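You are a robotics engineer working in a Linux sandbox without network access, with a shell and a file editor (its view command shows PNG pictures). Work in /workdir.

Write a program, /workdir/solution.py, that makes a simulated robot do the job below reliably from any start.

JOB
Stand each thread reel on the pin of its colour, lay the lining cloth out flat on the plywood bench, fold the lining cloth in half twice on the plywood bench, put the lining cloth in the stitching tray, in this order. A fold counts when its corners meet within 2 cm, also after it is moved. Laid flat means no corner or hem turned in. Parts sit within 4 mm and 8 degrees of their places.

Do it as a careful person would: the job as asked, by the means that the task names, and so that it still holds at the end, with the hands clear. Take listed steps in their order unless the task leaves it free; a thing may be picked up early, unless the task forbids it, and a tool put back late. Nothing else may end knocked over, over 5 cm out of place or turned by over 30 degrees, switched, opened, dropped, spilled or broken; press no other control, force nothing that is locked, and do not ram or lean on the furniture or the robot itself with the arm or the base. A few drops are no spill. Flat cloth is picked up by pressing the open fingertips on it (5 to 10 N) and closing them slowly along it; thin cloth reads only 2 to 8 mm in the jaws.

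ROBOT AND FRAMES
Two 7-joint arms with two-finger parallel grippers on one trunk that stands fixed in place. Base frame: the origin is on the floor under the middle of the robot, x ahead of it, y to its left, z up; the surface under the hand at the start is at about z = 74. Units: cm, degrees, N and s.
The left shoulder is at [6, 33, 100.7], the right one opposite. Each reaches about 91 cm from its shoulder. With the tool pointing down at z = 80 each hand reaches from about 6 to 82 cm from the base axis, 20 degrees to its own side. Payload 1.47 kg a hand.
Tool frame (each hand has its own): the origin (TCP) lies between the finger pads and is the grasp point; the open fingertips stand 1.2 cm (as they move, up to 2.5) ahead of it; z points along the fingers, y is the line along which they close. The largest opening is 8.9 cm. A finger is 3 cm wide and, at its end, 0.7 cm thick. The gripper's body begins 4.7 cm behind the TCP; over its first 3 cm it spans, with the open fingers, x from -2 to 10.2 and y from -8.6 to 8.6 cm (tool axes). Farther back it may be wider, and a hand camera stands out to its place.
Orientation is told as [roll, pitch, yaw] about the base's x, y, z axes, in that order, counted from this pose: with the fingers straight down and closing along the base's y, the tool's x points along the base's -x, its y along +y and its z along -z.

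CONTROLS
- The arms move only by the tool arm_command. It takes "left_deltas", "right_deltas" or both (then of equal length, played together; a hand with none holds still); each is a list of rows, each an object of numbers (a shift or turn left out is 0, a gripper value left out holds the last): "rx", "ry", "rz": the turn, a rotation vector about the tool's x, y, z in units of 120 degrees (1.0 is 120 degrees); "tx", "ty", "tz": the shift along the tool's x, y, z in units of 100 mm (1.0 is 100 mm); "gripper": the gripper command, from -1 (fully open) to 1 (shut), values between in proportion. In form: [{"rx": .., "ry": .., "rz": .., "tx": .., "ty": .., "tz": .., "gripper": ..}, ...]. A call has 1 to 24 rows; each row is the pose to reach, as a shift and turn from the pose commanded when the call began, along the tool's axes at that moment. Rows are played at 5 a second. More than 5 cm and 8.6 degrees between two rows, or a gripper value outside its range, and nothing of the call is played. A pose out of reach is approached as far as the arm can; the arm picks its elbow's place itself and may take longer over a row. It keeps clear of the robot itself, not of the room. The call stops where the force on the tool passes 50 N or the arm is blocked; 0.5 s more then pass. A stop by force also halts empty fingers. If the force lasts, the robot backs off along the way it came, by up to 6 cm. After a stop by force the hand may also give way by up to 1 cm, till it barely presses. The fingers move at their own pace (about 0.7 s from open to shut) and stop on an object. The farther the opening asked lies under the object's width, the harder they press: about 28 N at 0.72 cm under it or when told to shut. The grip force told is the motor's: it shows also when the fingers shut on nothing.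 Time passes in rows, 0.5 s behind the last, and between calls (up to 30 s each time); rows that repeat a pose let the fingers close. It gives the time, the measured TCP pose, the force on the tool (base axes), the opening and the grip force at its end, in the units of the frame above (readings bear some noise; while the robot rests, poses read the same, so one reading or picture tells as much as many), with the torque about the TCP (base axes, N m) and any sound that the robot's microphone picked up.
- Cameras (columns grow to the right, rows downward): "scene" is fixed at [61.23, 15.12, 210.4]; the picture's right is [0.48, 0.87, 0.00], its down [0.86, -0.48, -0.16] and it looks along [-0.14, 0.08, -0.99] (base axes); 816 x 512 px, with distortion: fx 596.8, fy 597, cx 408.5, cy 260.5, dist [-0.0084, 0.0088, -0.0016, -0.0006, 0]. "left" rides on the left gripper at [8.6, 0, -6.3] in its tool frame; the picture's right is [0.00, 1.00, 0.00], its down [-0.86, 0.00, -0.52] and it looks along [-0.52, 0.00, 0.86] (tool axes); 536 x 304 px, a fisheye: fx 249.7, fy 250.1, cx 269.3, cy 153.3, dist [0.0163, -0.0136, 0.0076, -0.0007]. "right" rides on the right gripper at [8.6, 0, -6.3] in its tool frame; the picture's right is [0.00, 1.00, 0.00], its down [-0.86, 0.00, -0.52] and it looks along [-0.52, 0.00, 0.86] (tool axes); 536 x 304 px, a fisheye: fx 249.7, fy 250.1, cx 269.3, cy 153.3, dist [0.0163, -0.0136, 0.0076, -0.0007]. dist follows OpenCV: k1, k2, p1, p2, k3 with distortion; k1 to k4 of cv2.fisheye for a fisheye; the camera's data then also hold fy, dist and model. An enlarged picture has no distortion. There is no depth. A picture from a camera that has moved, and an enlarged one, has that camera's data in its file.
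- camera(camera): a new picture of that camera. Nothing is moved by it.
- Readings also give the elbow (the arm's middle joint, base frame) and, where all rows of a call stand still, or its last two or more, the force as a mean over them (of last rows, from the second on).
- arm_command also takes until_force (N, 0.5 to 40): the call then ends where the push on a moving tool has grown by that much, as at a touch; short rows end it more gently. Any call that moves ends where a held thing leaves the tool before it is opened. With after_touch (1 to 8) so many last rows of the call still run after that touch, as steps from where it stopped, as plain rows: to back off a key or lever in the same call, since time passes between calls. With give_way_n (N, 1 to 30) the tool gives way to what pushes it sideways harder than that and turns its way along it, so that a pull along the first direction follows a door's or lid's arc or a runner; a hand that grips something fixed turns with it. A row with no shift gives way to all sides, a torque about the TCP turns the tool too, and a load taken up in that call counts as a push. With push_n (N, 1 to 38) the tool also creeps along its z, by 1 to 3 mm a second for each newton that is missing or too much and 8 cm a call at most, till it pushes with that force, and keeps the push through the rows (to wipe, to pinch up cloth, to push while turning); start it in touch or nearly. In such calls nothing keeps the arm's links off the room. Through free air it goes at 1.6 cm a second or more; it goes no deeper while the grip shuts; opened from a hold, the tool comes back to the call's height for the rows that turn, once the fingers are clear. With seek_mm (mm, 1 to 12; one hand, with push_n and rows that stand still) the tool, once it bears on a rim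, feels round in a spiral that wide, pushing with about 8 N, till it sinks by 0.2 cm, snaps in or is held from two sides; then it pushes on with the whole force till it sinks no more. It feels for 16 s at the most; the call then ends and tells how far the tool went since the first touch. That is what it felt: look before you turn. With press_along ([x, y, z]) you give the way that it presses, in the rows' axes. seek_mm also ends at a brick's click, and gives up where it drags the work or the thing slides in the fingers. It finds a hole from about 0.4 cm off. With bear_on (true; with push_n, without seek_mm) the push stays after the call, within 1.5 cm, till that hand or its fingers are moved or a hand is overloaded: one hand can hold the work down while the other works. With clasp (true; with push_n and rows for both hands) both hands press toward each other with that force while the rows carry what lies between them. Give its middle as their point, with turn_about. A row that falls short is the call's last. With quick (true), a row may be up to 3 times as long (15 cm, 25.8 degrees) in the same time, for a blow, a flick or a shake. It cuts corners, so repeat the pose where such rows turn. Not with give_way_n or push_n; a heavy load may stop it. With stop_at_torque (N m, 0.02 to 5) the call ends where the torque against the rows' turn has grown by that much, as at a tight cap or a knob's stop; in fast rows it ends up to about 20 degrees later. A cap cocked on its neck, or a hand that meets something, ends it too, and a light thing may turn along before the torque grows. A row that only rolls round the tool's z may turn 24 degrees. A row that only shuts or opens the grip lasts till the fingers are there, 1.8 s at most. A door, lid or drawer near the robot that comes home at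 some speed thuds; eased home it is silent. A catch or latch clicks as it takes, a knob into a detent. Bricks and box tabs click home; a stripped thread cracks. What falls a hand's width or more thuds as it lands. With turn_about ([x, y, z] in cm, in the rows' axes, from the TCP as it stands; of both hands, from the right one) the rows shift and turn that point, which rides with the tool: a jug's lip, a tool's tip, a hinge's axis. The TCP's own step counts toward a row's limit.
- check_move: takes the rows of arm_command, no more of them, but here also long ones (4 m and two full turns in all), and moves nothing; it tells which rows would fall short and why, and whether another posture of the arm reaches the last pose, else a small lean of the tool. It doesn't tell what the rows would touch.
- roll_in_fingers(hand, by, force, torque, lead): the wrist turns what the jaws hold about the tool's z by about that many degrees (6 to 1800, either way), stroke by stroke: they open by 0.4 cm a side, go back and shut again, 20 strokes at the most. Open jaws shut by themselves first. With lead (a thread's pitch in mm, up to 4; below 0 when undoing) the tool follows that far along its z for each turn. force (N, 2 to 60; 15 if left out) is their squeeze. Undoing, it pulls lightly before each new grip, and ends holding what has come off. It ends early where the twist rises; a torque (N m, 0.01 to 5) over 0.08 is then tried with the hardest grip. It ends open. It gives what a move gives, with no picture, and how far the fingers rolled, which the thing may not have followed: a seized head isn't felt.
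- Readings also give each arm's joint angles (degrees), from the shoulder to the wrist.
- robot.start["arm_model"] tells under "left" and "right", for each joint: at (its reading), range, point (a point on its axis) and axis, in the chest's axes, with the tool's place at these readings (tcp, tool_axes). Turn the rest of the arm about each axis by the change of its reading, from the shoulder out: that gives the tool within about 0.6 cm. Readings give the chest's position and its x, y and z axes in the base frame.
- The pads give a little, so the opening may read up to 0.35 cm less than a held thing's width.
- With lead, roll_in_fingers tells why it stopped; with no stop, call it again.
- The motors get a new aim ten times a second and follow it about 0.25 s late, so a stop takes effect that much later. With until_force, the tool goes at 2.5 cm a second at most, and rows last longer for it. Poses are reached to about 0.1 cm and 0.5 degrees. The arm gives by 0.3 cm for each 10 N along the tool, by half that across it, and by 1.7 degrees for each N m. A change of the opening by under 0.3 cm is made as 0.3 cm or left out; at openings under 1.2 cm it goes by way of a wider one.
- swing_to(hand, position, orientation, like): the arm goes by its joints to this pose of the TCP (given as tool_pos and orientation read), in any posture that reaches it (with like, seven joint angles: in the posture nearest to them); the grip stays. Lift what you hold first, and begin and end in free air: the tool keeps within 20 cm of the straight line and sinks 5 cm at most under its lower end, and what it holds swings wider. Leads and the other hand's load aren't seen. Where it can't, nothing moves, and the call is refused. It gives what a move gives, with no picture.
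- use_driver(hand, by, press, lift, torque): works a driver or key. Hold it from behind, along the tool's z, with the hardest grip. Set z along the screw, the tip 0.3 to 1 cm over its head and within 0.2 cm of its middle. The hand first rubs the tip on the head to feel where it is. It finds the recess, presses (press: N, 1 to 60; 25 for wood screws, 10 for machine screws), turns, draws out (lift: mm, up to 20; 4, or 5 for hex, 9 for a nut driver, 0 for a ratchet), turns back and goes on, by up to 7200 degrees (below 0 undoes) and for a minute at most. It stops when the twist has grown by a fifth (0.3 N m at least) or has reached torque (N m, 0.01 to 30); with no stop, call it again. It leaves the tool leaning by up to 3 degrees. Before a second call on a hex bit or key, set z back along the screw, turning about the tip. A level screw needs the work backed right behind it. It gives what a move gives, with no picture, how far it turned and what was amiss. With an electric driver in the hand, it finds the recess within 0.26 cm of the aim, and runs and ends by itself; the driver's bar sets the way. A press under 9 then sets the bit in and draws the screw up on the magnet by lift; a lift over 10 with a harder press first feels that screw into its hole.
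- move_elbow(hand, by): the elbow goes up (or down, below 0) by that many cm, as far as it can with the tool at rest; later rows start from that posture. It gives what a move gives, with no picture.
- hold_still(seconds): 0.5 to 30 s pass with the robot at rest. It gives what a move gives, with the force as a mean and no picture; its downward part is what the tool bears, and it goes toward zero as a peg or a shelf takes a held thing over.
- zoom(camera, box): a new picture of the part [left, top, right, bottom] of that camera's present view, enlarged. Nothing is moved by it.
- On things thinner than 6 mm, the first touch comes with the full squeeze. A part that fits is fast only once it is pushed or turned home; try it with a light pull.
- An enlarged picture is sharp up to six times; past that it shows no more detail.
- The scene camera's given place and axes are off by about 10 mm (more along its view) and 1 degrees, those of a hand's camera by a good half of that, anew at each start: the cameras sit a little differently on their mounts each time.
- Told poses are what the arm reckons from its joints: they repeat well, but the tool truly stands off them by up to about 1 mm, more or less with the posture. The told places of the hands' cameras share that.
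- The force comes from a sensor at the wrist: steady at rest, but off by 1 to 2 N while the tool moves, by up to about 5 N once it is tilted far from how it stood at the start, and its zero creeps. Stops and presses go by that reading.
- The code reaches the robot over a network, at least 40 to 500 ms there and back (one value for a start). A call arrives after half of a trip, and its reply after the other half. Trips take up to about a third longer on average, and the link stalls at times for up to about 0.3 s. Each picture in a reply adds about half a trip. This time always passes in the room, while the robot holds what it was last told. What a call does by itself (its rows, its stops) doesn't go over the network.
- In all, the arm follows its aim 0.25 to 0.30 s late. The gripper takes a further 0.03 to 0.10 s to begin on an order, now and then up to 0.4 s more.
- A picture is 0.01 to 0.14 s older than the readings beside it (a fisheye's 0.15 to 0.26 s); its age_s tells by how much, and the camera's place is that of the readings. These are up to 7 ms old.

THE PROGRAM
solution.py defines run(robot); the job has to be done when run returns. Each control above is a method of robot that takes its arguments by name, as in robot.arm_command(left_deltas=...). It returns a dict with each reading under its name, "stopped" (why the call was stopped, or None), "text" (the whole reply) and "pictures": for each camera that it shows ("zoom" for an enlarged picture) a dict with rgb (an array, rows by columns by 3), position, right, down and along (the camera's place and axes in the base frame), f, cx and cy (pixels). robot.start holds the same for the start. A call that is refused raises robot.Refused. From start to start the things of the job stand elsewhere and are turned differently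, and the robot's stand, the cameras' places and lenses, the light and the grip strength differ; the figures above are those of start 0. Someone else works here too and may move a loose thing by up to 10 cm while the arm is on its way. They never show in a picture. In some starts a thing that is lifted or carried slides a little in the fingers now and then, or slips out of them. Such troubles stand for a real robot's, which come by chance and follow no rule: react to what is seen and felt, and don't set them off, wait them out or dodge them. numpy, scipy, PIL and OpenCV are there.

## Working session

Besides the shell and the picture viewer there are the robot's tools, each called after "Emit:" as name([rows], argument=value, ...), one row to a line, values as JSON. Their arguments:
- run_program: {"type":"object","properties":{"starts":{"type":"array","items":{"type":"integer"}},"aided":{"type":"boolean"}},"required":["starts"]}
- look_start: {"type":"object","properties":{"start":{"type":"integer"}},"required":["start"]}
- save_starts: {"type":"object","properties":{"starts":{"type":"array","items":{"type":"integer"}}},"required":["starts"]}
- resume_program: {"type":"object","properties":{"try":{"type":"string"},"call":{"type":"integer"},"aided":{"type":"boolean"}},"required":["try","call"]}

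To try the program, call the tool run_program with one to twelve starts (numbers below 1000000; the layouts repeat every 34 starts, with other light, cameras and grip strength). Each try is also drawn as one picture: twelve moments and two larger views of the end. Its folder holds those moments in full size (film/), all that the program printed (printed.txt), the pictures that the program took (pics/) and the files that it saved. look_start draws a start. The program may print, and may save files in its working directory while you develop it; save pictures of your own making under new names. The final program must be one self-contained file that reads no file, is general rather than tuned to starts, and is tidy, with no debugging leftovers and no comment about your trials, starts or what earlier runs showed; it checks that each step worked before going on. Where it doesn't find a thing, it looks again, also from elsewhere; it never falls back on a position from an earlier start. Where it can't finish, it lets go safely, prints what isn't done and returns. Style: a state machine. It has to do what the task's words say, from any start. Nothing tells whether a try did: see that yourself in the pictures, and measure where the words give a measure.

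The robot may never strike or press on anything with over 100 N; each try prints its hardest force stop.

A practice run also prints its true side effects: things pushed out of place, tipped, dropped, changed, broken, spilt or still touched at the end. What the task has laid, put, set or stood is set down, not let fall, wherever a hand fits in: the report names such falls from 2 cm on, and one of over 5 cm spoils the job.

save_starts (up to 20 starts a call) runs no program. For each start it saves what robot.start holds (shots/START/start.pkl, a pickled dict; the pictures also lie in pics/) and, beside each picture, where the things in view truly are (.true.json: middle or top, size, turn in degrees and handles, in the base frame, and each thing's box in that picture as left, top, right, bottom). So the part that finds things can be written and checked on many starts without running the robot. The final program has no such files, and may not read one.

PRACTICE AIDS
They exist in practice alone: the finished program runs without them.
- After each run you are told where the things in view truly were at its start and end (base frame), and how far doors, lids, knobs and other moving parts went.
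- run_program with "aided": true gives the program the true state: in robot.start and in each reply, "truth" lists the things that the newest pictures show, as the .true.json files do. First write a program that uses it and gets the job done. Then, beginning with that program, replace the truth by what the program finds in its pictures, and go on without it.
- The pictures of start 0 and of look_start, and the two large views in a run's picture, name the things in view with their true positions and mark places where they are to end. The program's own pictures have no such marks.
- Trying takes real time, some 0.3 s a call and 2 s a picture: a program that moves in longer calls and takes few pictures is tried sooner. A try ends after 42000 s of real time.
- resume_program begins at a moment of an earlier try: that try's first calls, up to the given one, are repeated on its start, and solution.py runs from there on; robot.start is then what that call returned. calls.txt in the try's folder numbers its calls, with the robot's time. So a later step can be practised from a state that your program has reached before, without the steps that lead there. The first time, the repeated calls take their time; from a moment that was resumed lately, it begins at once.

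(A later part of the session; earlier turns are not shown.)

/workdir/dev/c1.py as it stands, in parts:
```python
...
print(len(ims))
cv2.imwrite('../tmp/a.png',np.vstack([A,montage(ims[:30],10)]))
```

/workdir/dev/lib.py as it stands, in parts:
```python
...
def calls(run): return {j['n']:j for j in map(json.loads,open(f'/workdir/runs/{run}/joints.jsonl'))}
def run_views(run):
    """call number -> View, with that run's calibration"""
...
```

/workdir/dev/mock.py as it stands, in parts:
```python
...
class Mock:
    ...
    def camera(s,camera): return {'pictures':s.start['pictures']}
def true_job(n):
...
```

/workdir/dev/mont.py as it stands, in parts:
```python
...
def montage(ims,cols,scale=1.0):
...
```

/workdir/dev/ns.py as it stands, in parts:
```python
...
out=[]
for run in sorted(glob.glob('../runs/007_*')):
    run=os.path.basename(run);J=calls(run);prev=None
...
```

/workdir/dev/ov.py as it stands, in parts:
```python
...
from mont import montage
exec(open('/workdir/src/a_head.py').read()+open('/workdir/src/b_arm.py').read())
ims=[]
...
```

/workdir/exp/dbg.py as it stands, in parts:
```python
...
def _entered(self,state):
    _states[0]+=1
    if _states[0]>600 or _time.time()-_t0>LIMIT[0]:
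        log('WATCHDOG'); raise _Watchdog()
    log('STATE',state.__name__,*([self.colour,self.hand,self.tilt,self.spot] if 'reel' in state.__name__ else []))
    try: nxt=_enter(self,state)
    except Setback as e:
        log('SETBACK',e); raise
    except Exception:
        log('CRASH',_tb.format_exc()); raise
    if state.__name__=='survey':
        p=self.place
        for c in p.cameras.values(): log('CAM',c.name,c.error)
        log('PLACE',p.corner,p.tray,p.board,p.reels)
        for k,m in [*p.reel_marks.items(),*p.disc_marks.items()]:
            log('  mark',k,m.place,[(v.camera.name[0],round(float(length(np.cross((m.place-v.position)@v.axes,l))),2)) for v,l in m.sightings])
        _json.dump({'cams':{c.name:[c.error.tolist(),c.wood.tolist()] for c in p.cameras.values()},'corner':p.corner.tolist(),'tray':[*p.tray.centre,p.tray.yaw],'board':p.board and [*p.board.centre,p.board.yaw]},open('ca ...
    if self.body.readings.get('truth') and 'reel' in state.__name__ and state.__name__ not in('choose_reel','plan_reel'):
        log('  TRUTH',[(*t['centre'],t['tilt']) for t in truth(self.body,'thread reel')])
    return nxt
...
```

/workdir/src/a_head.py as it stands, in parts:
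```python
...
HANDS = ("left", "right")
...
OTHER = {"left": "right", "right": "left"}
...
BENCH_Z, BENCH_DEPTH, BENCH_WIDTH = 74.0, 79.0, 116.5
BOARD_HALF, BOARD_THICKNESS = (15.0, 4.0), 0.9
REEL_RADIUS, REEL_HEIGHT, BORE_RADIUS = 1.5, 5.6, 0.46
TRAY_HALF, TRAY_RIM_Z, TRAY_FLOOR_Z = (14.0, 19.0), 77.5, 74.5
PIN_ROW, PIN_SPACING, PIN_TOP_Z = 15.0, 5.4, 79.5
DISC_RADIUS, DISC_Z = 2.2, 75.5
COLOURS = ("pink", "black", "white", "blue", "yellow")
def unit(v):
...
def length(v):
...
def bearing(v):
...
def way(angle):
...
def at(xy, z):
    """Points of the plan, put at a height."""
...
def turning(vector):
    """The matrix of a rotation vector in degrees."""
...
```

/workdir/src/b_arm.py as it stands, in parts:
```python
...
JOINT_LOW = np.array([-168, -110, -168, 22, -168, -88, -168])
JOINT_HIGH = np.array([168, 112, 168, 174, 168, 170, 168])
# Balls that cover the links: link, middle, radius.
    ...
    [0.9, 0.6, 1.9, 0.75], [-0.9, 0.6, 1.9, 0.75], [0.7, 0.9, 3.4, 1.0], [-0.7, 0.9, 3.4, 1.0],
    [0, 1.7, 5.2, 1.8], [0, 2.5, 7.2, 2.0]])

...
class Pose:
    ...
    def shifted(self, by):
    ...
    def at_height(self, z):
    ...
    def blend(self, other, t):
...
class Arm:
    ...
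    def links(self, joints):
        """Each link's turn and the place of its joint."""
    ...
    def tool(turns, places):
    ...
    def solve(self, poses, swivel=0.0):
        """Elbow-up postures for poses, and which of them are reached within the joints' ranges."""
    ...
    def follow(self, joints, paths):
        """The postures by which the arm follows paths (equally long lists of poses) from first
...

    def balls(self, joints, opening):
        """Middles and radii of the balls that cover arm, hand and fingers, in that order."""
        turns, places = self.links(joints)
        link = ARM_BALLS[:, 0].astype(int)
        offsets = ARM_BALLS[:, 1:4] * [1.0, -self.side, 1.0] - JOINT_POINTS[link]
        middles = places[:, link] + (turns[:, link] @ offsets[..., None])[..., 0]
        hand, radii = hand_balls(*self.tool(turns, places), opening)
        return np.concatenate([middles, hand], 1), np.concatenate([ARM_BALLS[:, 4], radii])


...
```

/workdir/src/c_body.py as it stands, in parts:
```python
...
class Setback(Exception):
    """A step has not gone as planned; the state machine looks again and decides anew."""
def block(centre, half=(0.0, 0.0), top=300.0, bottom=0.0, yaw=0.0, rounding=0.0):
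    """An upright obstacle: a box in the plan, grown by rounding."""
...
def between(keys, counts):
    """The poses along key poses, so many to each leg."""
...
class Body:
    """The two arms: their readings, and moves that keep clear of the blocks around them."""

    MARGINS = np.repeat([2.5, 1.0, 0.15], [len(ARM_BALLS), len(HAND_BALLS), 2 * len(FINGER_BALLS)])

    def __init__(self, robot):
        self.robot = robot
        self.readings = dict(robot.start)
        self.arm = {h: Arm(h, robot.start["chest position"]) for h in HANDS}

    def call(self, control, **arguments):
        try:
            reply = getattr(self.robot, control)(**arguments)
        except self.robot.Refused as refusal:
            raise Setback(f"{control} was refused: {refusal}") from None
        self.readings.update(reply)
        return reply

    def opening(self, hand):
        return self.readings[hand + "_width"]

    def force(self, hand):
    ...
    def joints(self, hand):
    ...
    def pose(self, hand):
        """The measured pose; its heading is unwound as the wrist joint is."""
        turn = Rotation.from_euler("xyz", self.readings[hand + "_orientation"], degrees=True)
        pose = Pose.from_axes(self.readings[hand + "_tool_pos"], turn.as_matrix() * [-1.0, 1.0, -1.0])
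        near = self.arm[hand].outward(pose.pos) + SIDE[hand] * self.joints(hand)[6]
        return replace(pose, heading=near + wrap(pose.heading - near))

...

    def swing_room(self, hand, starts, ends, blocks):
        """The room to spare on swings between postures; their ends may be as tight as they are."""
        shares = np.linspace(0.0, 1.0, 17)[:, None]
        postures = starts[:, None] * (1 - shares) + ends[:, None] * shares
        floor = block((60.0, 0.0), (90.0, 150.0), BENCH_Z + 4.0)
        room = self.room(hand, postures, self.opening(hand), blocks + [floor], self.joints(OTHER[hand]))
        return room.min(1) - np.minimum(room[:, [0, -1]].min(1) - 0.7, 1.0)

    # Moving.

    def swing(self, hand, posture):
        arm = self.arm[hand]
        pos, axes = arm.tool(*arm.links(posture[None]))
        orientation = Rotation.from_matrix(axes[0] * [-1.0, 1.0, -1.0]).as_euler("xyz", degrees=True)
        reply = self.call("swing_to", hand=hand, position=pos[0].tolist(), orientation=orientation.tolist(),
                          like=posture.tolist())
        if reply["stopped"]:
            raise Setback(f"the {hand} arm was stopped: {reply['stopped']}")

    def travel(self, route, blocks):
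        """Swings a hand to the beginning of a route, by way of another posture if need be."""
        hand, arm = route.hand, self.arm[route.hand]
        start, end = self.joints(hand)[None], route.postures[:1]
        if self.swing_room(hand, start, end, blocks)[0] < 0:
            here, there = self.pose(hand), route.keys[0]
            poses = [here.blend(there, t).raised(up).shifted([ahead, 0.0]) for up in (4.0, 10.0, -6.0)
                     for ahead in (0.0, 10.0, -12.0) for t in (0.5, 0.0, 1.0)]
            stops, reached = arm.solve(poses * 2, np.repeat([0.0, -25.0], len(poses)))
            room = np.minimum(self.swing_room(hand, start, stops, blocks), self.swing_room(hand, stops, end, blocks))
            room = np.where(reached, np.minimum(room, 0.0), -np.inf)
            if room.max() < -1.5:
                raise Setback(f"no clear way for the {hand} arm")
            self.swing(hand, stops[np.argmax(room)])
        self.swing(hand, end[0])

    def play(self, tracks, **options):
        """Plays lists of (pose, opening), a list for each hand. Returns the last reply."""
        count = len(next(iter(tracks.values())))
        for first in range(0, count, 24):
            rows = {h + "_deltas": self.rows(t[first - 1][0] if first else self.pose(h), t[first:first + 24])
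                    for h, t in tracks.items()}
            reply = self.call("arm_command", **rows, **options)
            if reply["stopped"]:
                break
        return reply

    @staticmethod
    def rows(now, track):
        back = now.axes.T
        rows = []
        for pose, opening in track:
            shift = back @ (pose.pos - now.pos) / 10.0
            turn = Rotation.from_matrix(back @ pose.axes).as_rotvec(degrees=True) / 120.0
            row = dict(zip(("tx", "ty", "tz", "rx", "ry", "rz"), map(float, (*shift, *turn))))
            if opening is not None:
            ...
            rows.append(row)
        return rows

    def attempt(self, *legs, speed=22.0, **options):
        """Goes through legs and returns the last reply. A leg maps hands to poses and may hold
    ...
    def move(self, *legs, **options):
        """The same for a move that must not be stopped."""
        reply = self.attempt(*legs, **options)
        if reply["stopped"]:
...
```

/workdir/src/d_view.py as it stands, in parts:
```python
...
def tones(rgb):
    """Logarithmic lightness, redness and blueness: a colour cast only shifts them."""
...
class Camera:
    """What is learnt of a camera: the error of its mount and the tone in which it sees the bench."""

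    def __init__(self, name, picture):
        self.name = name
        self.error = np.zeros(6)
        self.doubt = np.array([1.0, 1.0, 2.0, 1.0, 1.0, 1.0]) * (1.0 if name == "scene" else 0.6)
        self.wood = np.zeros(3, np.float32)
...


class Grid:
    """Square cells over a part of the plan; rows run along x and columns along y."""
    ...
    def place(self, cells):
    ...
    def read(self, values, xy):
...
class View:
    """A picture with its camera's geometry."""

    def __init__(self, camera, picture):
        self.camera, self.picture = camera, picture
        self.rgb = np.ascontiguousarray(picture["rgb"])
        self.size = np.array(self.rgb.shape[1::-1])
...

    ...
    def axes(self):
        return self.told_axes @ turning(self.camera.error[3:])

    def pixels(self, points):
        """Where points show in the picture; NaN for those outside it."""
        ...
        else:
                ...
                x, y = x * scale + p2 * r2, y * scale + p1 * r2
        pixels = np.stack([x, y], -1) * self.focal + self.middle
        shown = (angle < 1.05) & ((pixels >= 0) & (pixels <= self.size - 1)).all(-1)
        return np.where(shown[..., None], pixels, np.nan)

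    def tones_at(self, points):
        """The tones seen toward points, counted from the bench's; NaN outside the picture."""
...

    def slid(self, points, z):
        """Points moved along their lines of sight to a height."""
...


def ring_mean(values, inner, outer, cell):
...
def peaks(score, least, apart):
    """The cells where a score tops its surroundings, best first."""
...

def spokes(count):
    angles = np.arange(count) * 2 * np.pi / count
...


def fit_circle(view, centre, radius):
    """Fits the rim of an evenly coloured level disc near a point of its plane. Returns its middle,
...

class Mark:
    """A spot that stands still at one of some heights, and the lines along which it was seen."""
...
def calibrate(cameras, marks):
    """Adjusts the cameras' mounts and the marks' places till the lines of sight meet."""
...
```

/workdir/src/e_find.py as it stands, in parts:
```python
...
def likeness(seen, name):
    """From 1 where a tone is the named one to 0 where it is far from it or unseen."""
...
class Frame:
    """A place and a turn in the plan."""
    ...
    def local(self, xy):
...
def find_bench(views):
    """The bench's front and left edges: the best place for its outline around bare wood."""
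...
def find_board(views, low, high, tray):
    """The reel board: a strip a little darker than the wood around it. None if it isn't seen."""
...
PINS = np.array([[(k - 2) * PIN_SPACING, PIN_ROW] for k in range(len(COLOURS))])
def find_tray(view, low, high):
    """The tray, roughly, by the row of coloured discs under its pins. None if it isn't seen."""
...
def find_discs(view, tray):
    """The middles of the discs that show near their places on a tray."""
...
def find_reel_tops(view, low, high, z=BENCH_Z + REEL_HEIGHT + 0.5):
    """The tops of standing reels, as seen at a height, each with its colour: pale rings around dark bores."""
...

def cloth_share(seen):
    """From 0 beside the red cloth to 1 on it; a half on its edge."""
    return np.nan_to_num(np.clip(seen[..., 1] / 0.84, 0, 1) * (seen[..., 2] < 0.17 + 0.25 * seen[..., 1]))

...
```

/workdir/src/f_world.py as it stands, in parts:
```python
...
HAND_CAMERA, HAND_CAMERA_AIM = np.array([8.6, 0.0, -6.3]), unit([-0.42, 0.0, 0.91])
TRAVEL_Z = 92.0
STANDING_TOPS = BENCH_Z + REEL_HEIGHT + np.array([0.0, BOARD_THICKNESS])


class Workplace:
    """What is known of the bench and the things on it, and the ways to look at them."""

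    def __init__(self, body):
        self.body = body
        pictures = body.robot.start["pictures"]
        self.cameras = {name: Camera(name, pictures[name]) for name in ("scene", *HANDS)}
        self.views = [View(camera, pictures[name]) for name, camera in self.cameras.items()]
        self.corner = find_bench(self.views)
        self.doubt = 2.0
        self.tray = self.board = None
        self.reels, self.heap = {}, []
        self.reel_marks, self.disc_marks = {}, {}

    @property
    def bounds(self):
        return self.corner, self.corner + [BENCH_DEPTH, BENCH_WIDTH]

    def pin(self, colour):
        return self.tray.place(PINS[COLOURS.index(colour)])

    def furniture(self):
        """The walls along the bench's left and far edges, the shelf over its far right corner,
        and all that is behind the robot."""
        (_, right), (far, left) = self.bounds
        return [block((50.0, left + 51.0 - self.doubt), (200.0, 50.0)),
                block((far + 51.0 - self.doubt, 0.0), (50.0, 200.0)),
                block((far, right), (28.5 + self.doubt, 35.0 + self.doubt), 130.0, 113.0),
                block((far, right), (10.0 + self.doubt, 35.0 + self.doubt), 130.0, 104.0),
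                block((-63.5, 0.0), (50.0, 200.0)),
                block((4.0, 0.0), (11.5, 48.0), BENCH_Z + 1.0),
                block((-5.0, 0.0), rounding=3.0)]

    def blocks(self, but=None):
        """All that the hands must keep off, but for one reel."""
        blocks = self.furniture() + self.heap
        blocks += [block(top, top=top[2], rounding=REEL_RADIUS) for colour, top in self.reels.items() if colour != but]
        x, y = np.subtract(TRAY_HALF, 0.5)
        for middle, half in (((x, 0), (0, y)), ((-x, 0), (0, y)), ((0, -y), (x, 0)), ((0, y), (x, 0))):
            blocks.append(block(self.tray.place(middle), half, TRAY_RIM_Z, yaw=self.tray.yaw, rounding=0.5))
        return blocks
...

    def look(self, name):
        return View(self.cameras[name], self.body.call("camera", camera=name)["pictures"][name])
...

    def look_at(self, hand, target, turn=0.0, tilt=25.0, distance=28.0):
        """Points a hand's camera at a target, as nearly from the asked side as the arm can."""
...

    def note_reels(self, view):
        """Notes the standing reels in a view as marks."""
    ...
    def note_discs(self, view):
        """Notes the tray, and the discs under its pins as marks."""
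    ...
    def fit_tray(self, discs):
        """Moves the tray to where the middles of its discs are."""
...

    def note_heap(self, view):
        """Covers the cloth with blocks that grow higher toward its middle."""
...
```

```bash
cd /workdir/dev; python - <<'E' 2>&1 | cut -c1-200 | head -70
from lib import *
ims=[]
for s,n in ((4,68),(31,31),(31,33),(31,39),(26,46),(26,50),(14,149),(29,55),(30,28)):
    V=run_views(f'007_start{s}');n=min(V.ns,key=lambda k:abs(k-n));im=V[n].rgb[...,::-1].copy();cv2.putText(im,f'{s} #{n}',(5,18),0,.6,(0,255,255),2);ims.append(im)
cv2.imwrite('../tmp/a.png',montage(ims,3))
# in-hand truth: offsets in tool frame whenever a reel is held
for run in sorted(glob.glob('../runs/007_*')):
    J=calls(os.path.basename(run));last={}
    for n,j in J.items():
        if 'left_width' not in j or n>160: continue
        for h in HANDS:
            if 2<j[h+'_width']<3.3:
                R=[t for t in j.get('truth',[]) if t['name']=='thread reel'];p=np.array(j[h+'_tool_pos'])
                if not R: continue
                t=min(R,key=lambda t:length(t['centre']-p));d=t['centre']-p
                if length(d)>6: continue
                if h in last and (abs(d[2]-last[h][0])>.25 or abs(t['tilt']-last[h][1])>2.5): print(run[-7:],n,h,d,t['tilt'],'before',last[h],j[h+'_width'])
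                last[h]=(round(d[2],2),t['tilt'])
            else: last.pop(h,None)
E
grep -c "seek" ../runs/007_start*/log.txt | tr '\n' ' '
```

```text
_start0 26 left [-0.2   0.01 -2.79] 4 before (np.float64(-2.84), 0) 2.96
_start0 27 left [ 0.04  0.08 -2.75] 0 before (np.float64(-2.79), 4) 2.96
start14 108 right [-0.32 -0.38 -2.81] 11 before (np.float64(-2.81), 1) 2.77
start14 115 right [-0.19 -0.07 -2.93] 3 before (np.float64(-3.0), 0) 2.88
start14 116 right [-0.01  0.03 -3.01] 0 before (np.float64(-2.93), 3) 2.88
start14 133 left [ 0.09 -0.05 -3.2 ] 1 before (np.float64(-2.74), 0) 2.77
start23 31 right [-0.28  0.07 -2.87] 4 before (np.float64(-2.77), 0) 2.77
start29 28 right [-0.55 -0.5  -2.81] 8 before (np.float64(-2.81), 0) 2.96
start29 29 right [-0.41 -0.03 -2.89] 0 before (np.float64(-2.81), 8) 2.96
start29 56 left [-1.05 -1.22 -2.27] 36 before (np.float64(-2.78), 1) 2.76
start29 57 left [-1.78 -0.45 -2.04] 42 before (np.float64(-2.27), 36) 2.76
start29 77 left [ 1.17 -0.28 -2.51] 27 before (np.float64(-2.08), 42) 2.76
_start9 34 right [-0.96 -1.76 -1.89] 39 before (np.float64(-2.75), 1) 2.75
../runs/007_start0/log.txt:2 ../runs/007_start14/log.txt:1 ../runs/007_start17/log.txt:2 ../runs/007_start23/log.txt:3 ../runs/007_start25/log.txt:0 ../runs/007_start26/log.txt:3 ../runs/007_start29/log.txt:2 ../runs/007_start30/log.txt:2 ../runs/007_start31/log.txt:3 ../runs/007_start4/log.txt:1 ../runs/007_start8/log.txt:1 ../runs/007_start9/log.txt:1 
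```

View /workdir/tmp/a.png

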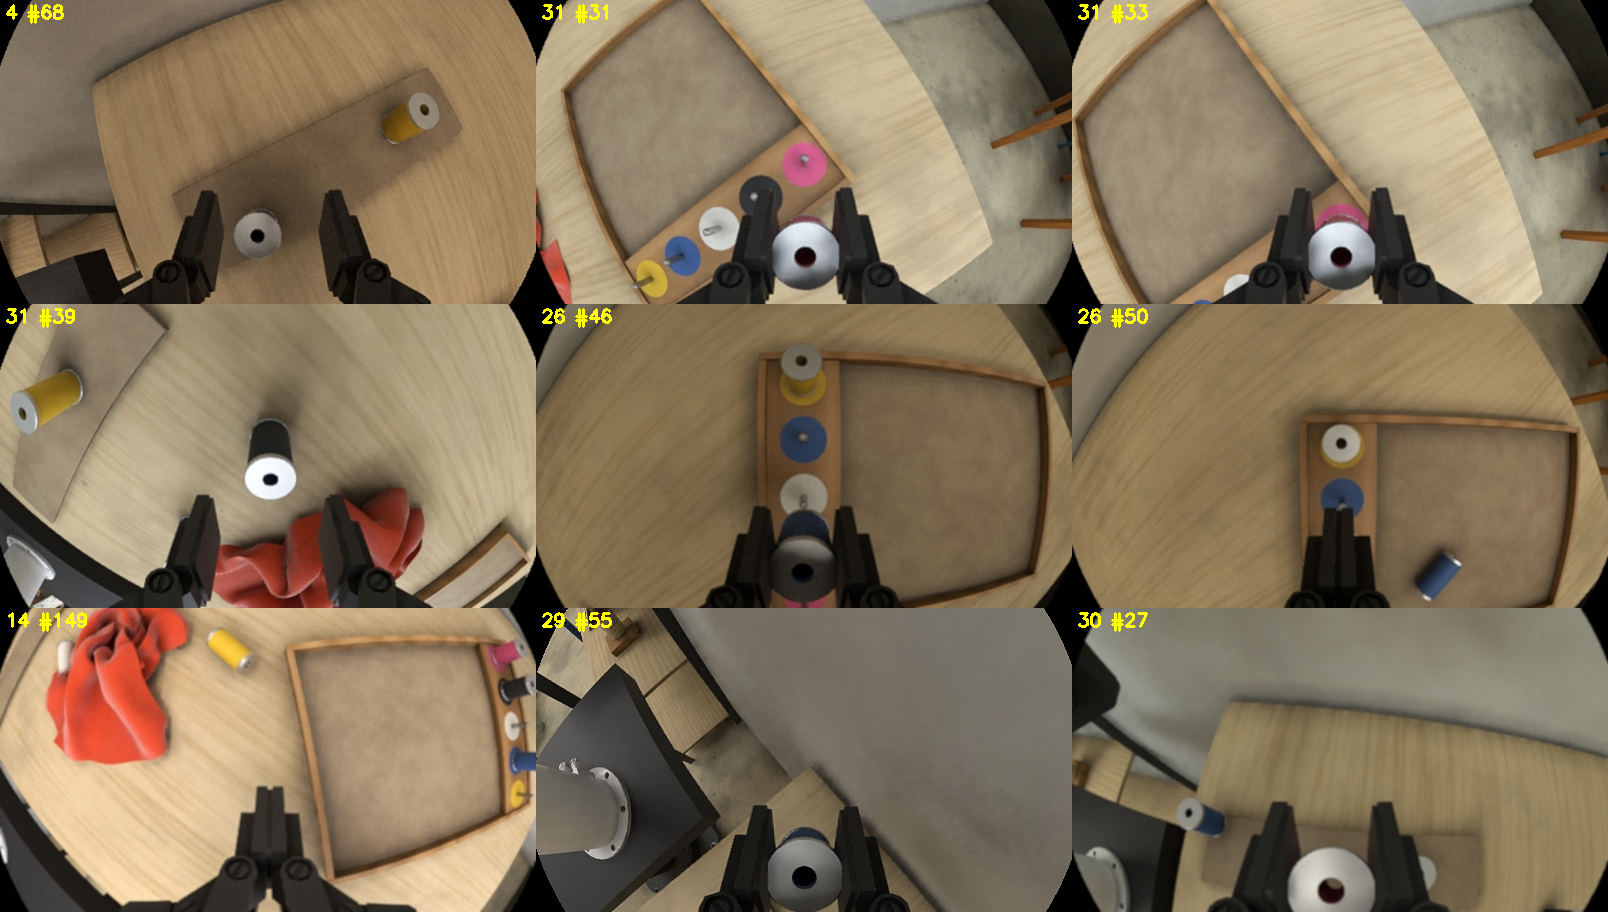

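```bash
cd /workdir; sed -i 's/DISC_RADIUS, DISC_Z = 2.2, 75.5/DISC_RADIUS, DISC_Z = 2.2, 76.0/' src/a_head.py; cd dev; cat > recal.py <<'E'
from mock import *
def recal(run,s):
    V=run_views(run);m,j,p=true_job(s);true=dict(p.reels);tt=p.tray
    for c in V.cams.values(): c.error=np.zeros(6)
    p.cameras=V.cams;first=[n for n in V.ns if V.J[n]['args']['camera']=='scene'][0];ns=[n for n in V.ns if n<first]
    for v in [V['left'],V['right']]+[V[n] for n in ns]: p.note_reels(v)
    for n in ns:
        if V[n].camera.name=='right': p.note_discs(V[n])
    for v in (V['scene'],V[first]): p.note_reels(v);p.note_discs(v)
    calibrate(list(p.cameras.values()),[*p.reel_marks.values(),*p.disc_marks.values()])
    V.cal['cams']={c.name:[c.error.tolist(),0] for c in p.cameras.values()};json.dump(V.cal,open(f'../runs/{run}/calib.json','w'))
    D=np.array([p.disc_marks[c].place for c in COLOURS]);p.fit_tray({c:m.place for c,m in p.disc_marks.items()})
    E=np.array([p.reel_marks[c].place-true[c] for c in p.reel_marks])
    print(s,'reel err',np.median(E,0),abs(E).max(0),'pin',tt.local(D.mean(0)),round(length(D[0]-D[4])/4,3),'cam z',[round(c.error[2],1) for c in p.cameras.values()],'R',np.mean([fit_circle(V[ns[2]],d,2.2)[1] for d in D]).round(2))
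    last=None;o=[]
    for n,jj in V.J.items():
        if 'left_width' in jj: last=jj;continue
        h=jj['args']['camera']
        if h=='scene' or n>110 or not 2<last[h+'_width']<3.3 or (s==8 and n>75): continue
        tcp=np.array(last[h+'_tool_pos']);t=min((t for t in jj['truth'] if t['name']=='thread reel'),key=lambda t:length(t['centre']-tcp))
        if t['tilt']>3: continue
        v=V[n];c,r,sh=fit_circle(v,tcp,1.5);c2=v.position+(c-v.position)*1.5/r;tp=np.array(t['centre'])+[0,0,2.8]
        OUT.append([*(tp-tcp),*(c2-tp),r,sh,*(c-tp)[:2]])
OUT=[]
for s in (14,31,4,9,29,8,0,17,26,30,23): recal(f'007_start{s}',s)
O=np.array(OUT);print('share',np.percentile(O[:,7],[0,10,25,50,90]));g=O[:,7]>.55
print('nominal',np.percentile(length(O[:,:2]),[50,90,100]),'scaled',np.percentile(length(O[g,3:5]),[50,90,100]),'dz',np.percentile(O[g,5],[0,10,50,90,100]),'unscaled',np.percentile(length(O[g,8:]),[50,90,100]),'r',np.percentile(O[g,6],[10,50,90]))
E
python recal.py | sed 's/np.float64//g'
```

```text
14 reel err [-0.04 -0.05 -0.  ] [0.08 0.13 0.01] pin [ 0.07 14.71] 5.4 cam z [(0.3), (-0.4), (-0.4)] R 2.19
31 reel err [ 0.1  -0.04 -0.  ] [0.15 0.14 0.01] pin [-0.14 14.71] 5.436 cam z [(-0.3), (-1.1), (0.1)] R 2.22
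4 reel err [ 0.11  0.02 -0.01] [25.15 49.82  0.01] pin [-0.03 14.84] 5.419 cam z [(-0.7), (0.2), (-0.4)] R 2.21
9 reel err [-0.04  0.03 -0.01] [0.07 0.1  0.01] pin [ 0.15 14.58] 5.395 cam z [(0.7), (0.0), (-1.0)] R 2.2
29 reel err [-0.04 -0.13  0.  ] [0.88 0.5  0.9 ] pin [-0.19 14.63] 5.381 cam z [(0.2), (1.3), (-0.1)] R 2.18
8 reel err [ 0.07 -0.04 -0.  ] [0.13 0.08 0.  ] pin [ 0.04 14.67] 5.426 cam z [(-1.0), (-0.8), (0.3)] R 2.21
0 reel err [ 0.08 -0.11 -0.  ] [0.13 0.21 0.01] pin [-0.05 14.84] 5.398 cam z [(0.6), (1.1), (-0.9)] R 2.19
17 reel err [ 0.03 -0.01  0.  ] [20.94 62.59  0.9 ] pin [-0.02 14.73] 5.403 cam z [(1.3), (0.4), (-0.3)] R 2.19
26 reel err [ 0.08  0.14 -0.  ] [0.11 0.18 0.02] pin [ 0.03 14.65] 5.421 cam z [(0.3), (0.5), (-1.3)] R 2.2
30 reel err [-0.15 -0.09 -0.  ] [0.35 0.15 0.03] pin [ 0.13 14.57] 5.391 cam z [(-0.7), (-0.0), (2.4)] R 2.2
23 reel err [-0.    0.06 -0.  ] [0.06 0.06 0.02] pin [ 0.04 14.74] 5.402 cam z [(-0.2), (0.1), (-0.5)] R 2.2
share [0.48 0.66 0.75 0.88 0.98]
nominal [0.11 0.38 0.51] scaled [0.17 0.32 1.16] dz [-0.43 -0.27 -0.07  0.31  0.72] unscaled [0.14 0.24 0.36] r [1.46 1.49 1.55]
```

```bash
cd /workdir; python - <<'E'
def sub(f,a,b,c=1):
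    s=open(f).read(); assert a in s,(f,a); open(f,'w').write(s.replace(a,b,c))
def cut(f,a,b,new):
    s=open(f).read(); i=s.index(a); j=s.index(b,i) if b else len(s); open(f,'w').write(s[:i]+new+s[j:])
open('dev/ed.py','w').write('''def sub(f,a,b,c=1):
    f='/workdir/'+f; s=open(f).read(); assert a in s,(f,a); open(f,'w').write(s.replace(a,b,c))
def cut(f,a,b,new):
    f='/workdir/'+f; s=open(f).read(); i=s.index(a); j=s.index(b,i) if b else len(s); open(f,'w').write(s[:i]+new+s[j:])
''')
sub('src/a_head.py','= 15.0, 5.4, 79.5','= 14.7, 5.4, 79.5')
f='src/b_arm.py'
sub(f,"[168, 112, 168, 174,","[168, 112, 168, 171,")
sub(f,"    [0, 1.7, 5.2, 1.8], [0, 2.5, 7.2, 2.0]])","    [0, 1.3, 4.9, 1.5], [0.9, 2.6, 6.2, 1.6], [-0.9, 2.6, 6.2, 1.6]])")
cut(f,"    @staticmethod\n    def in_range","    def balls",'''    @staticmethod
    def in_range(joints):
        """Within the joints' ranges, and away from where shoulder or wrist lose a freedom."""
        sines, cosines = np.sin(np.radians(joints)) ** 2, np.cos(np.radians(joints)) ** 2
        return (((joints > JOINT_LOW) & (joints < JOINT_HIGH)).all(-1)
                & (sines[..., 1] + cosines[..., 2] > 0.25) & (sines[..., 5] + cosines[..., 4] > 0.15))

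''')
f='src/c_body.py'
sub(f,"np.repeat([2.5, 1.0, 0.15]","np.repeat([2.0, 0.7, 0.1]")
cut(f,"    def swing_room","    def play",'''    def swing_room(self, hand, starts, ends, blocks):
        """The room to spare along swings between postures."""
        shares = np.linspace(0.0, 1.0, 17)[:, None]
        postures = starts[:, None] * (1 - shares) + ends[:, None] * shares
        return self.room(hand, postures, self.opening(hand), blocks, self.joints(OTHER[hand]))

    # Moving.

    def swing(self, hand, posture, splits=3):
        """Goes to a posture by the joints, in parts if the tool would stray far from a straight line."""
        arm = self.arm[hand]
        postures = np.linspace(self.joints(hand), posture, 9)
        pos, axes = arm.tool(*arm.links(postures))
        strays = length(pos - np.linspace(pos[0], pos[-1], 9)).max() > 19 or pos[:, 2].min() < pos[::8, 2].min() - 4
        if not (strays and splits):
            orientation = Rotation.from_matrix(axes[-1] * [-1.0, 1.0, -1.0]).as_euler("xyz", degrees=True)
            try:
                return self.check(self.call("swing_to", hand=hand, position=pos[-1].tolist(),
                                            orientation=orientation.tolist(), like=posture.tolist()))
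            except self.robot.Refused:
                if not splits:
                    raise
        self.swing(hand, postures[4], splits - 1)
        return self.swing(hand, posture, splits - 1)

    def travel(self, route, blocks):
        """Swings a hand to the beginning of a route, by way of another posture if need be."""
        hand, arm = route.hand, self.arm[route.hand]
        start, end = self.joints(hand)[None], route.postures[:1]
        direct = self.swing_room(hand, start, end, blocks)[0]
        needed = min(direct[0] - 0.5, direct[-1] - 0.5, 0.0)
        if direct.min() < needed:
            here, there = self.pose(hand), route.keys[0]
            poses = [here.blend(there, t).shifted([ahead, aside, up]) for aside in (0.0, -12.0)
                     for ahead in (0.0, 10.0, -12.0) for up in (4.0, 10.0, -5.0) for t in (0.5, 0.0, 1.0)]
            stops, reached = arm.solve(poses * 2, np.repeat([0.0, -25.0], len(poses)))
            room = np.minimum(self.swing_room(hand, start, stops, blocks), self.swing_room(hand, stops, end, blocks))
            room = np.where(reached, np.minimum(room.min(1), needed), -np.inf)
            if max(room.max(), direct.min()) < needed - 1.0:
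                raise Setback(f"no clear way for the {hand} arm")
            if room.max() > direct.min():
                self.swing(hand, stops[room.argmax()])
        self.swing(hand, end[0])

    def withdraw(self, hand, height, blocks):
        """Takes a hand up to a height, by the way that leaves most room."""
        here = self.pose(hand)
        ends = [here.at_height(max(height, here.pos[2])).shifted(by) for by in [(0.0, 0.0), *5.0 * spokes(8)]]
        starts = np.tile(self.joints(hand), (len(ends), 1))
        postures, kept = self.arm[hand].follow(starts, [between([here, end], [6]) for end in ends])
        room = self.room(hand, postures, self.opening(hand), blocks, self.joints(OTHER[hand]))
        self.attempt({hand: ends[np.argmax(np.minimum(room, 0.0).mean(1) + kept)]}, speed=12.0)

''')
cut(f,"    def call(","    def opening",'''    def call(self, control, **arguments):
        reply = getattr(self.robot, control)(**arguments)
        self.readings.update(reply)
        return reply

    @staticmethod
    def check(reply):
        if reply["stopped"]:
            raise Setback(reply["stopped"])

''')
cut(f,"        reply = self.attempt(*legs, **options)",None,"        self.check(self.attempt(*legs, **options))\n")
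f='src/d_view.py'
s=open(f).read();i=s.index("def spokes");j=s.index("def fit_circle");sp=s[i:j];open(f,'w').write(s[:i]+s[j:]);open('src/a_head.py','a').write("\n\n"+sp.rstrip()+"\n")
sub(f,"the error of its mount and the tone","the errors of its mount and lens, and the tone")
sub(f,"self.error = np.zeros(6)","self.error = np.zeros(7)  # shift in cm, turn in degrees, focal length in per cent")
sub(f,"np.array([1.0, 1.0, 2.0, 1.0, 1.0, 1.0]) *","np.array([1.0, 1.0, 2.0, 1.0, 1.0, 1.0, 1.0]) *")
sub(f,"""    def __init__(self, camera, picture):
        self.camera, self.picture = camera, picture
""","""    def __init__(self, camera, picture, balls=()):
        self.camera, self.picture, self.balls = camera, picture, list(balls)
""")
sub(f,'"""A picture with its camera\'s geometry."""','"""A picture with its camera\'s geometry, and balls that cover the arms as they then stood."""')
sub(f,"    def pixels(self, points):","    def pixels(self, points, anywhere=False):")
sub(f,"* self.focal + self.middle","* self.focal * (1 + self.camera.error[6] / 100) + self.middle")
sub(f,"np.where(shown[..., None], pixels","np.where(shown[..., None] | anywhere, pixels")
sub(f,"turning(self.camera.error[3:])","turning(self.camera.error[3:6])")
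sub(f,"    def slid(",'''    def hidden(self, points, more_balls=()):
        """Which points lie behind the arms, or behind more balls."""
        rays = unit(np.asarray(points, float) - self.position).astype(np.float32)
        behind = np.zeros(rays.shape[:-1], bool)
        for middle, radius in self.balls + list(more_balls):
            distance = length(middle - self.position)
            if distance > 2.5 * radius:
                behind |= rays @ unit(middle - self.position).astype(np.float32) > math.cos(radius / distance)
        return behind

    def slid(''')
cut(f,"class Mark:",None,"")
s=open(f).read().rstrip()+"\n";open(f,'w').write(s)

f='src/e_find.py'
sub(f,"\n\ndef cloth_share",'''

def find_blobs(view, colour, low, high, known_balls):
    """Places, best first, where a patch of a reel's colour and size shows."""
    grid = Grid(low, high, 0.3)
    points = grid.points(BENCH_Z + 2.0)
    like = likeness(view.tones_at(points), colour) * ~view.hidden(points, known_balls)
    score = ring_mean(like, 0.0, 1.3, grid.cell) - 1.5 * ring_mean(like, 3.6, 4.8, grid.cell)
    return list(at(grid.place(peaks(cv2.GaussianBlur(score, (0, 0), 1.0), 0.35, 21)), BENCH_Z + 2.0))


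def reel_agreement(view, like, middles, axes):
    """How well a picture's likeness to the thread bears out poses of a reel."""
    toward = unit(view.position - middles)
    side = unit(np.cross(axes, toward))
    frames = np.stack([axes, side, np.cross(side, axes)], 1)
    on = [(along, 1.35 * way(turn)[1], 1.35 * way(turn)[0])
          for along in (-2.4, -2.0, -0.8, 0.8, 2.0, 2.4) for turn in (-58, -25, 0, 25, 58)]
    off = [(along, aside, 0.0) for along in (-2.0, -0.8, 0.8, 2.0) for aside in (-2.1, -1.7, 1.7, 2.1)]
    on, off = (middles[:, None] + np.array(spots) @ frames for spots in (on, off))
    lengthwise = np.cross(toward, side)
    ends = [middles + sign * (REEL_HEIGHT / 2 * axes + (beyond + 1.5 * np.abs((axes * toward).sum(1))[:, None])
                              * lengthwise) + aside * side
            for sign in (-1, 1) for beyond in (0.25, 0.6) for aside in (-0.7, 0.0, 0.7)]
    off = np.concatenate([off, np.stack(ends, 1)], 1)
    seen = [cv2.remap(like, np.nan_to_num(view.pixels(spots), nan=-9).astype(np.float32), None, cv2.INTER_LINEAR)
            for spots in (on, off)]
    return seen[0].mean(1) - seen[1].mean(1)


def fit_reel(views, colour, near, known_balls):
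    """The middle and axis of a reel that lies anyhow near a point, and how well they fit (1 at best)."""
    grid = Grid(near - 12.0, near + 12.0, 0.15)
    points = grid.points(near[2])
    likes = []
    for view in views:
        like = likeness(tones(view.rgb) - view.camera.wood, colour)
        covered = view.pixels(points[view.hidden(points, known_balls)])
        mask = np.zeros(like.shape, bool)
        mask[tuple(covered[np.isfinite(covered[:, 0])].astype(int).T[::-1])] = True
        likes.append(np.where(ndimage.binary_dilation(mask, iterations=2), np.minimum(like, 0.3), like))
    random = np.random.default_rng(0)
    best = np.column_stack([np.tile(near, (8, 1)), at(spokes(16)[:8], 0.0)])
    for spread in np.geomspace(2.5, 0.06, 12):
        tries = best[random.integers(len(best), size=1200)]
        tries = tries + spread * random.normal(size=tries.shape) * [1.0, 1.0, 0.7, 0.3, 0.3, 0.2]
        tries[:, 3:] = unit(tries[:, 3:])
        tries[:, 2] = np.maximum(tries[:, 2], BENCH_Z + 1.4 + 1.4 * np.abs(tries[:, 5]))
        score = np.mean([reel_agreement(view, cv2.GaussianBlur(like, (0, 0), 1.0 + 2 * spread), tries[:, :3],
                                        tries[:, 3:]) for view, like in zip(views, likes)], 0)
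        best = tries[np.argsort(-score)[:25]]
    return best[0, :3], best[0, 3:], score.max()


def cloth_share''')

f='src/f_world.py'
cut(f,"class Workplace","    def blocks(",'''class Workplace:
    """What is known of the bench and the things on it, and the ways to look at them."""

    def __init__(self, body):
        self.body = body
        pictures = body.robot.start["pictures"]
        self.cameras = {name: Camera(name, pictures[name]) for name in ("scene", *HANDS)}
        self.first_views = [self.view(name, pictures[name]) for name in self.cameras]
        self.corner = find_bench(self.first_views)
        self.doubt = 2.0
        self.tray = self.board = None
        self.standing, self.seated, self.heap = {}, set(), []

    @property
    def bounds(self):
        return self.corner, self.corner + [BENCH_DEPTH, BENCH_WIDTH]

    def pin(self, colour):
        return self.tray.place(PINS[COLOURS.index(colour)])

    def seat(self, colour):
        """Where the top of a reel is on its pin."""
        return at(self.pin(colour), DISC_Z + REEL_HEIGHT)

    def reel_tops(self, but=None):
        tops = {**self.standing, **{colour: self.seat(colour) for colour in self.seated}}
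        return [top for colour, top in tops.items() if colour != but]

    def ground(self, xy):
        """The height of what a reel stands on at a place."""
        if (np.abs(self.tray.local(xy)) < TRAY_HALF).all():
            return DISC_Z if self.tray.local(xy)[1] > PIN_ROW - 3.4 else TRAY_FLOOR_Z
        on_board = self.board and (np.abs(self.board.local(xy)) < BOARD_HALF).all()
        return BENCH_Z + BOARD_THICKNESS if on_board else BENCH_Z

    def furniture(self):
        """The walls along the bench's left and far edges, the shelf on struts over its far right
        corner, the robot's own stand and all that is behind it."""
        (_, right), (far, left) = self.bounds
        return [block((50.0, left + 50.3), (200.0, 50.0), rounding=self.doubt),
                block((far + 50.0, 0.0), (50.0, 200.0), rounding=self.doubt),
                block((far, right), (28.5, 35.0), 130.0, 113.5, rounding=self.doubt),
                *[block((far, right + aside), (out, 1.0), 130.0, low, rounding=self.doubt)
                  for aside in (3.2, 31.7) for out, low in ((8.0, 103.0), (15.0, 107.0), (22.0, 110.5))],
                block((4.0, 0.0), (11.5, 48.0), BENCH_Z + 1.0),
                block((-5.0, 0.0), rounding=3.0),
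                block((-63.0, 0.0), (50.0, 200.0))]

''')
sub(f,"for colour, top in self.reels.items() if colour != but]","for top in self.reel_tops(but)]")
sub(f,"STANDING_TOPS = BENCH_Z + REEL_HEIGHT + np.array([0.0, BOARD_THICKNESS])\n","")
sub(f,"TRAVEL_Z = 92.0","TRAVEL_Z = 91.0")
cut(f,"    def look(self, name)","    def look_at",'''    def view(self, name, picture):
        body = self.body
        arms = [body.arm[h].balls(body.joints(h)[None], body.opening(h)) for h in HANDS]
        return View(self.cameras[name], picture, [ball for middles, radii in arms for ball in zip(middles[0], radii)])

    def look(self, name):
        return self.view(name, self.body.call("camera", camera=name)["pictures"][name])

    def look_closer(self, points):
        """An enlarged picture of the scene that covers some points."""
        whole = self.first_views[0]
        pixels = whole.pixels(points, anywhere=True).reshape(-1, 2)
        low = np.clip(pixels.min(0), 0, whole.size - 60)
        box = [int(v) for v in (*low, *np.clip(pixels.max(0), low + 60, whole.size))]
        return self.view("scene", self.body.call("zoom", camera="scene", box=box)["pictures"]["zoom"])

    def nearer_hand(self, point):
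        return min(HANDS, key=lambda hand: length(point[:2] - self.body.arm[hand].shoulder[:2]))

''')
cut(f,"    def note_reels","    def note_heap",'''    def loose_tops(self, view, low, high):
        """The reel tops in a view but for those over the pins, which a pin on a pale disc may feign."""
        return [(top, colour) for top, colour in find_reel_tops(view, low, high)
                if length(self.tray.place(PINS) - view.slid(top, DISC_Z)[:2]).min() > DISC_RADIUS + 1.0]

    def calibrate(self, views):
        """Adjusts the cameras and the places of tray and reels till all their lines of sight meet."""
        tops = [(view, top, colour) for view in views for top, colour in self.loose_tops(view, *self.bounds)]
        named = [(top, colour) for view, top, colour in tops if colour and length(top - view.position) < 70.0]
        reels = {colour: np.median([top for top, c in named if c == colour], 0) for _, colour in named}
        sightings = []
        for view in views:
            tray = find_tray(view, self.tray.centre - 30.0, self.tray.centre + 30.0)
            seen = {COLOURS.index(colour): disc for colour, disc in (find_discs(view, tray) if tray else {}).items()}
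            for k, guess in enumerate(reels.values(), len(PINS)):
                near = min((top for v, top, _ in tops if v is view), key=lambda t: length(t - guess), default=guess + 9)
                if length(near - guess) < (4.5 if view.camera.name == "scene" else 3.0):
                    seen[k] = near
            if seen:
                sightings.append((view, list(seen), view.pixels(list(seen.values()), anywhere=True)))
        doubts = np.concatenate([camera.doubt for camera in self.cameras.values()])

        def misses(unknowns, heights, height_doubt, tolerance):
            errors, tray, places = np.split(unknowns, [len(doubts), len(doubts) + 3])
            for camera, error in zip(self.cameras.values(), errors.reshape(3, -1)):
                camera.error = error
            self.tray, self.standing = Frame(tray[:2], tray[2]), dict(zip(reels, places.reshape(-1, 3)))
            marks = np.vstack([at(self.tray.place(PINS), DISC_Z), places.reshape(-1, 3)])
            off = np.vstack([view.pixels(marks[seen], anywhere=True) - pixels for view, seen, pixels in sightings]) / 0.5
            off /= np.sqrt(1 + length(off) / tolerance + (length(off) / (3 * tolerance)) ** 2)[:, None]
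            return np.concatenate([errors / doubts, (places[2::3] - heights) / height_doubt, off.ravel()])

        unknowns = np.concatenate([0 * doubts, self.tray.centre, [self.tray.yaw], *reels.values()])
        for height_doubt, tolerance in ((0.5, 20.0), (0.03, 3.0)):
            heights = np.array([self.ground(self.standing.get(c, reels[c])) + REEL_HEIGHT for c in reels])
            unknowns = least_squares(misses, unknowns, args=(heights, height_doubt, tolerance), max_nfev=10).x
            misses(unknowns, heights, height_doubt, tolerance)
            self.board = find_board([v for v in views if v.camera.name != "right"], *self.bounds, self.tray)
        self.corner, self.doubt = find_bench(self.first_views + views[-1:]), 0.0

    def note_tray(self, view):
        """Moves the tray to where its discs show. Returns their middles."""
        discs = find_discs(view, self.tray)
        discs = {colour: middle for colour, middle in discs.items() if colour not in self.seated}
        if discs:
            own = np.array([PINS[COLOURS.index(colour)] for colour in discs])
            seen = np.array(list(discs.values()))[:, :2]
            yaw = bearing((own[:, 0] - own[:, 0].mean()) @ seen) if len(discs) > 2 else self.tray.yaw
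            self.tray = Frame(seen.mean(0) - Frame(np.zeros(2), yaw).place(own.mean(0)), yaw)
        return discs

    def note_reels(self, view):
        """Brings the places of the standing reels in a hand's view up to date. Returns their colours."""
        seen = set()
        for top, colour in self.loose_tops(view, view.position - 26.0, view.position + 26.0):
            top = view.slid(top, self.ground(top) + REEL_HEIGHT)
            colour = next((c for c, old in self.standing.items() if length(top - old) < 1.5), colour)
            if colour and colour not in self.seated | seen and length(self.tray.place(PINS) - top[:2]).min() > 1.5:
                self.standing[colour] = top
                seen.add(colour)
        return seen

''')
E
```

```text
(no output)
```

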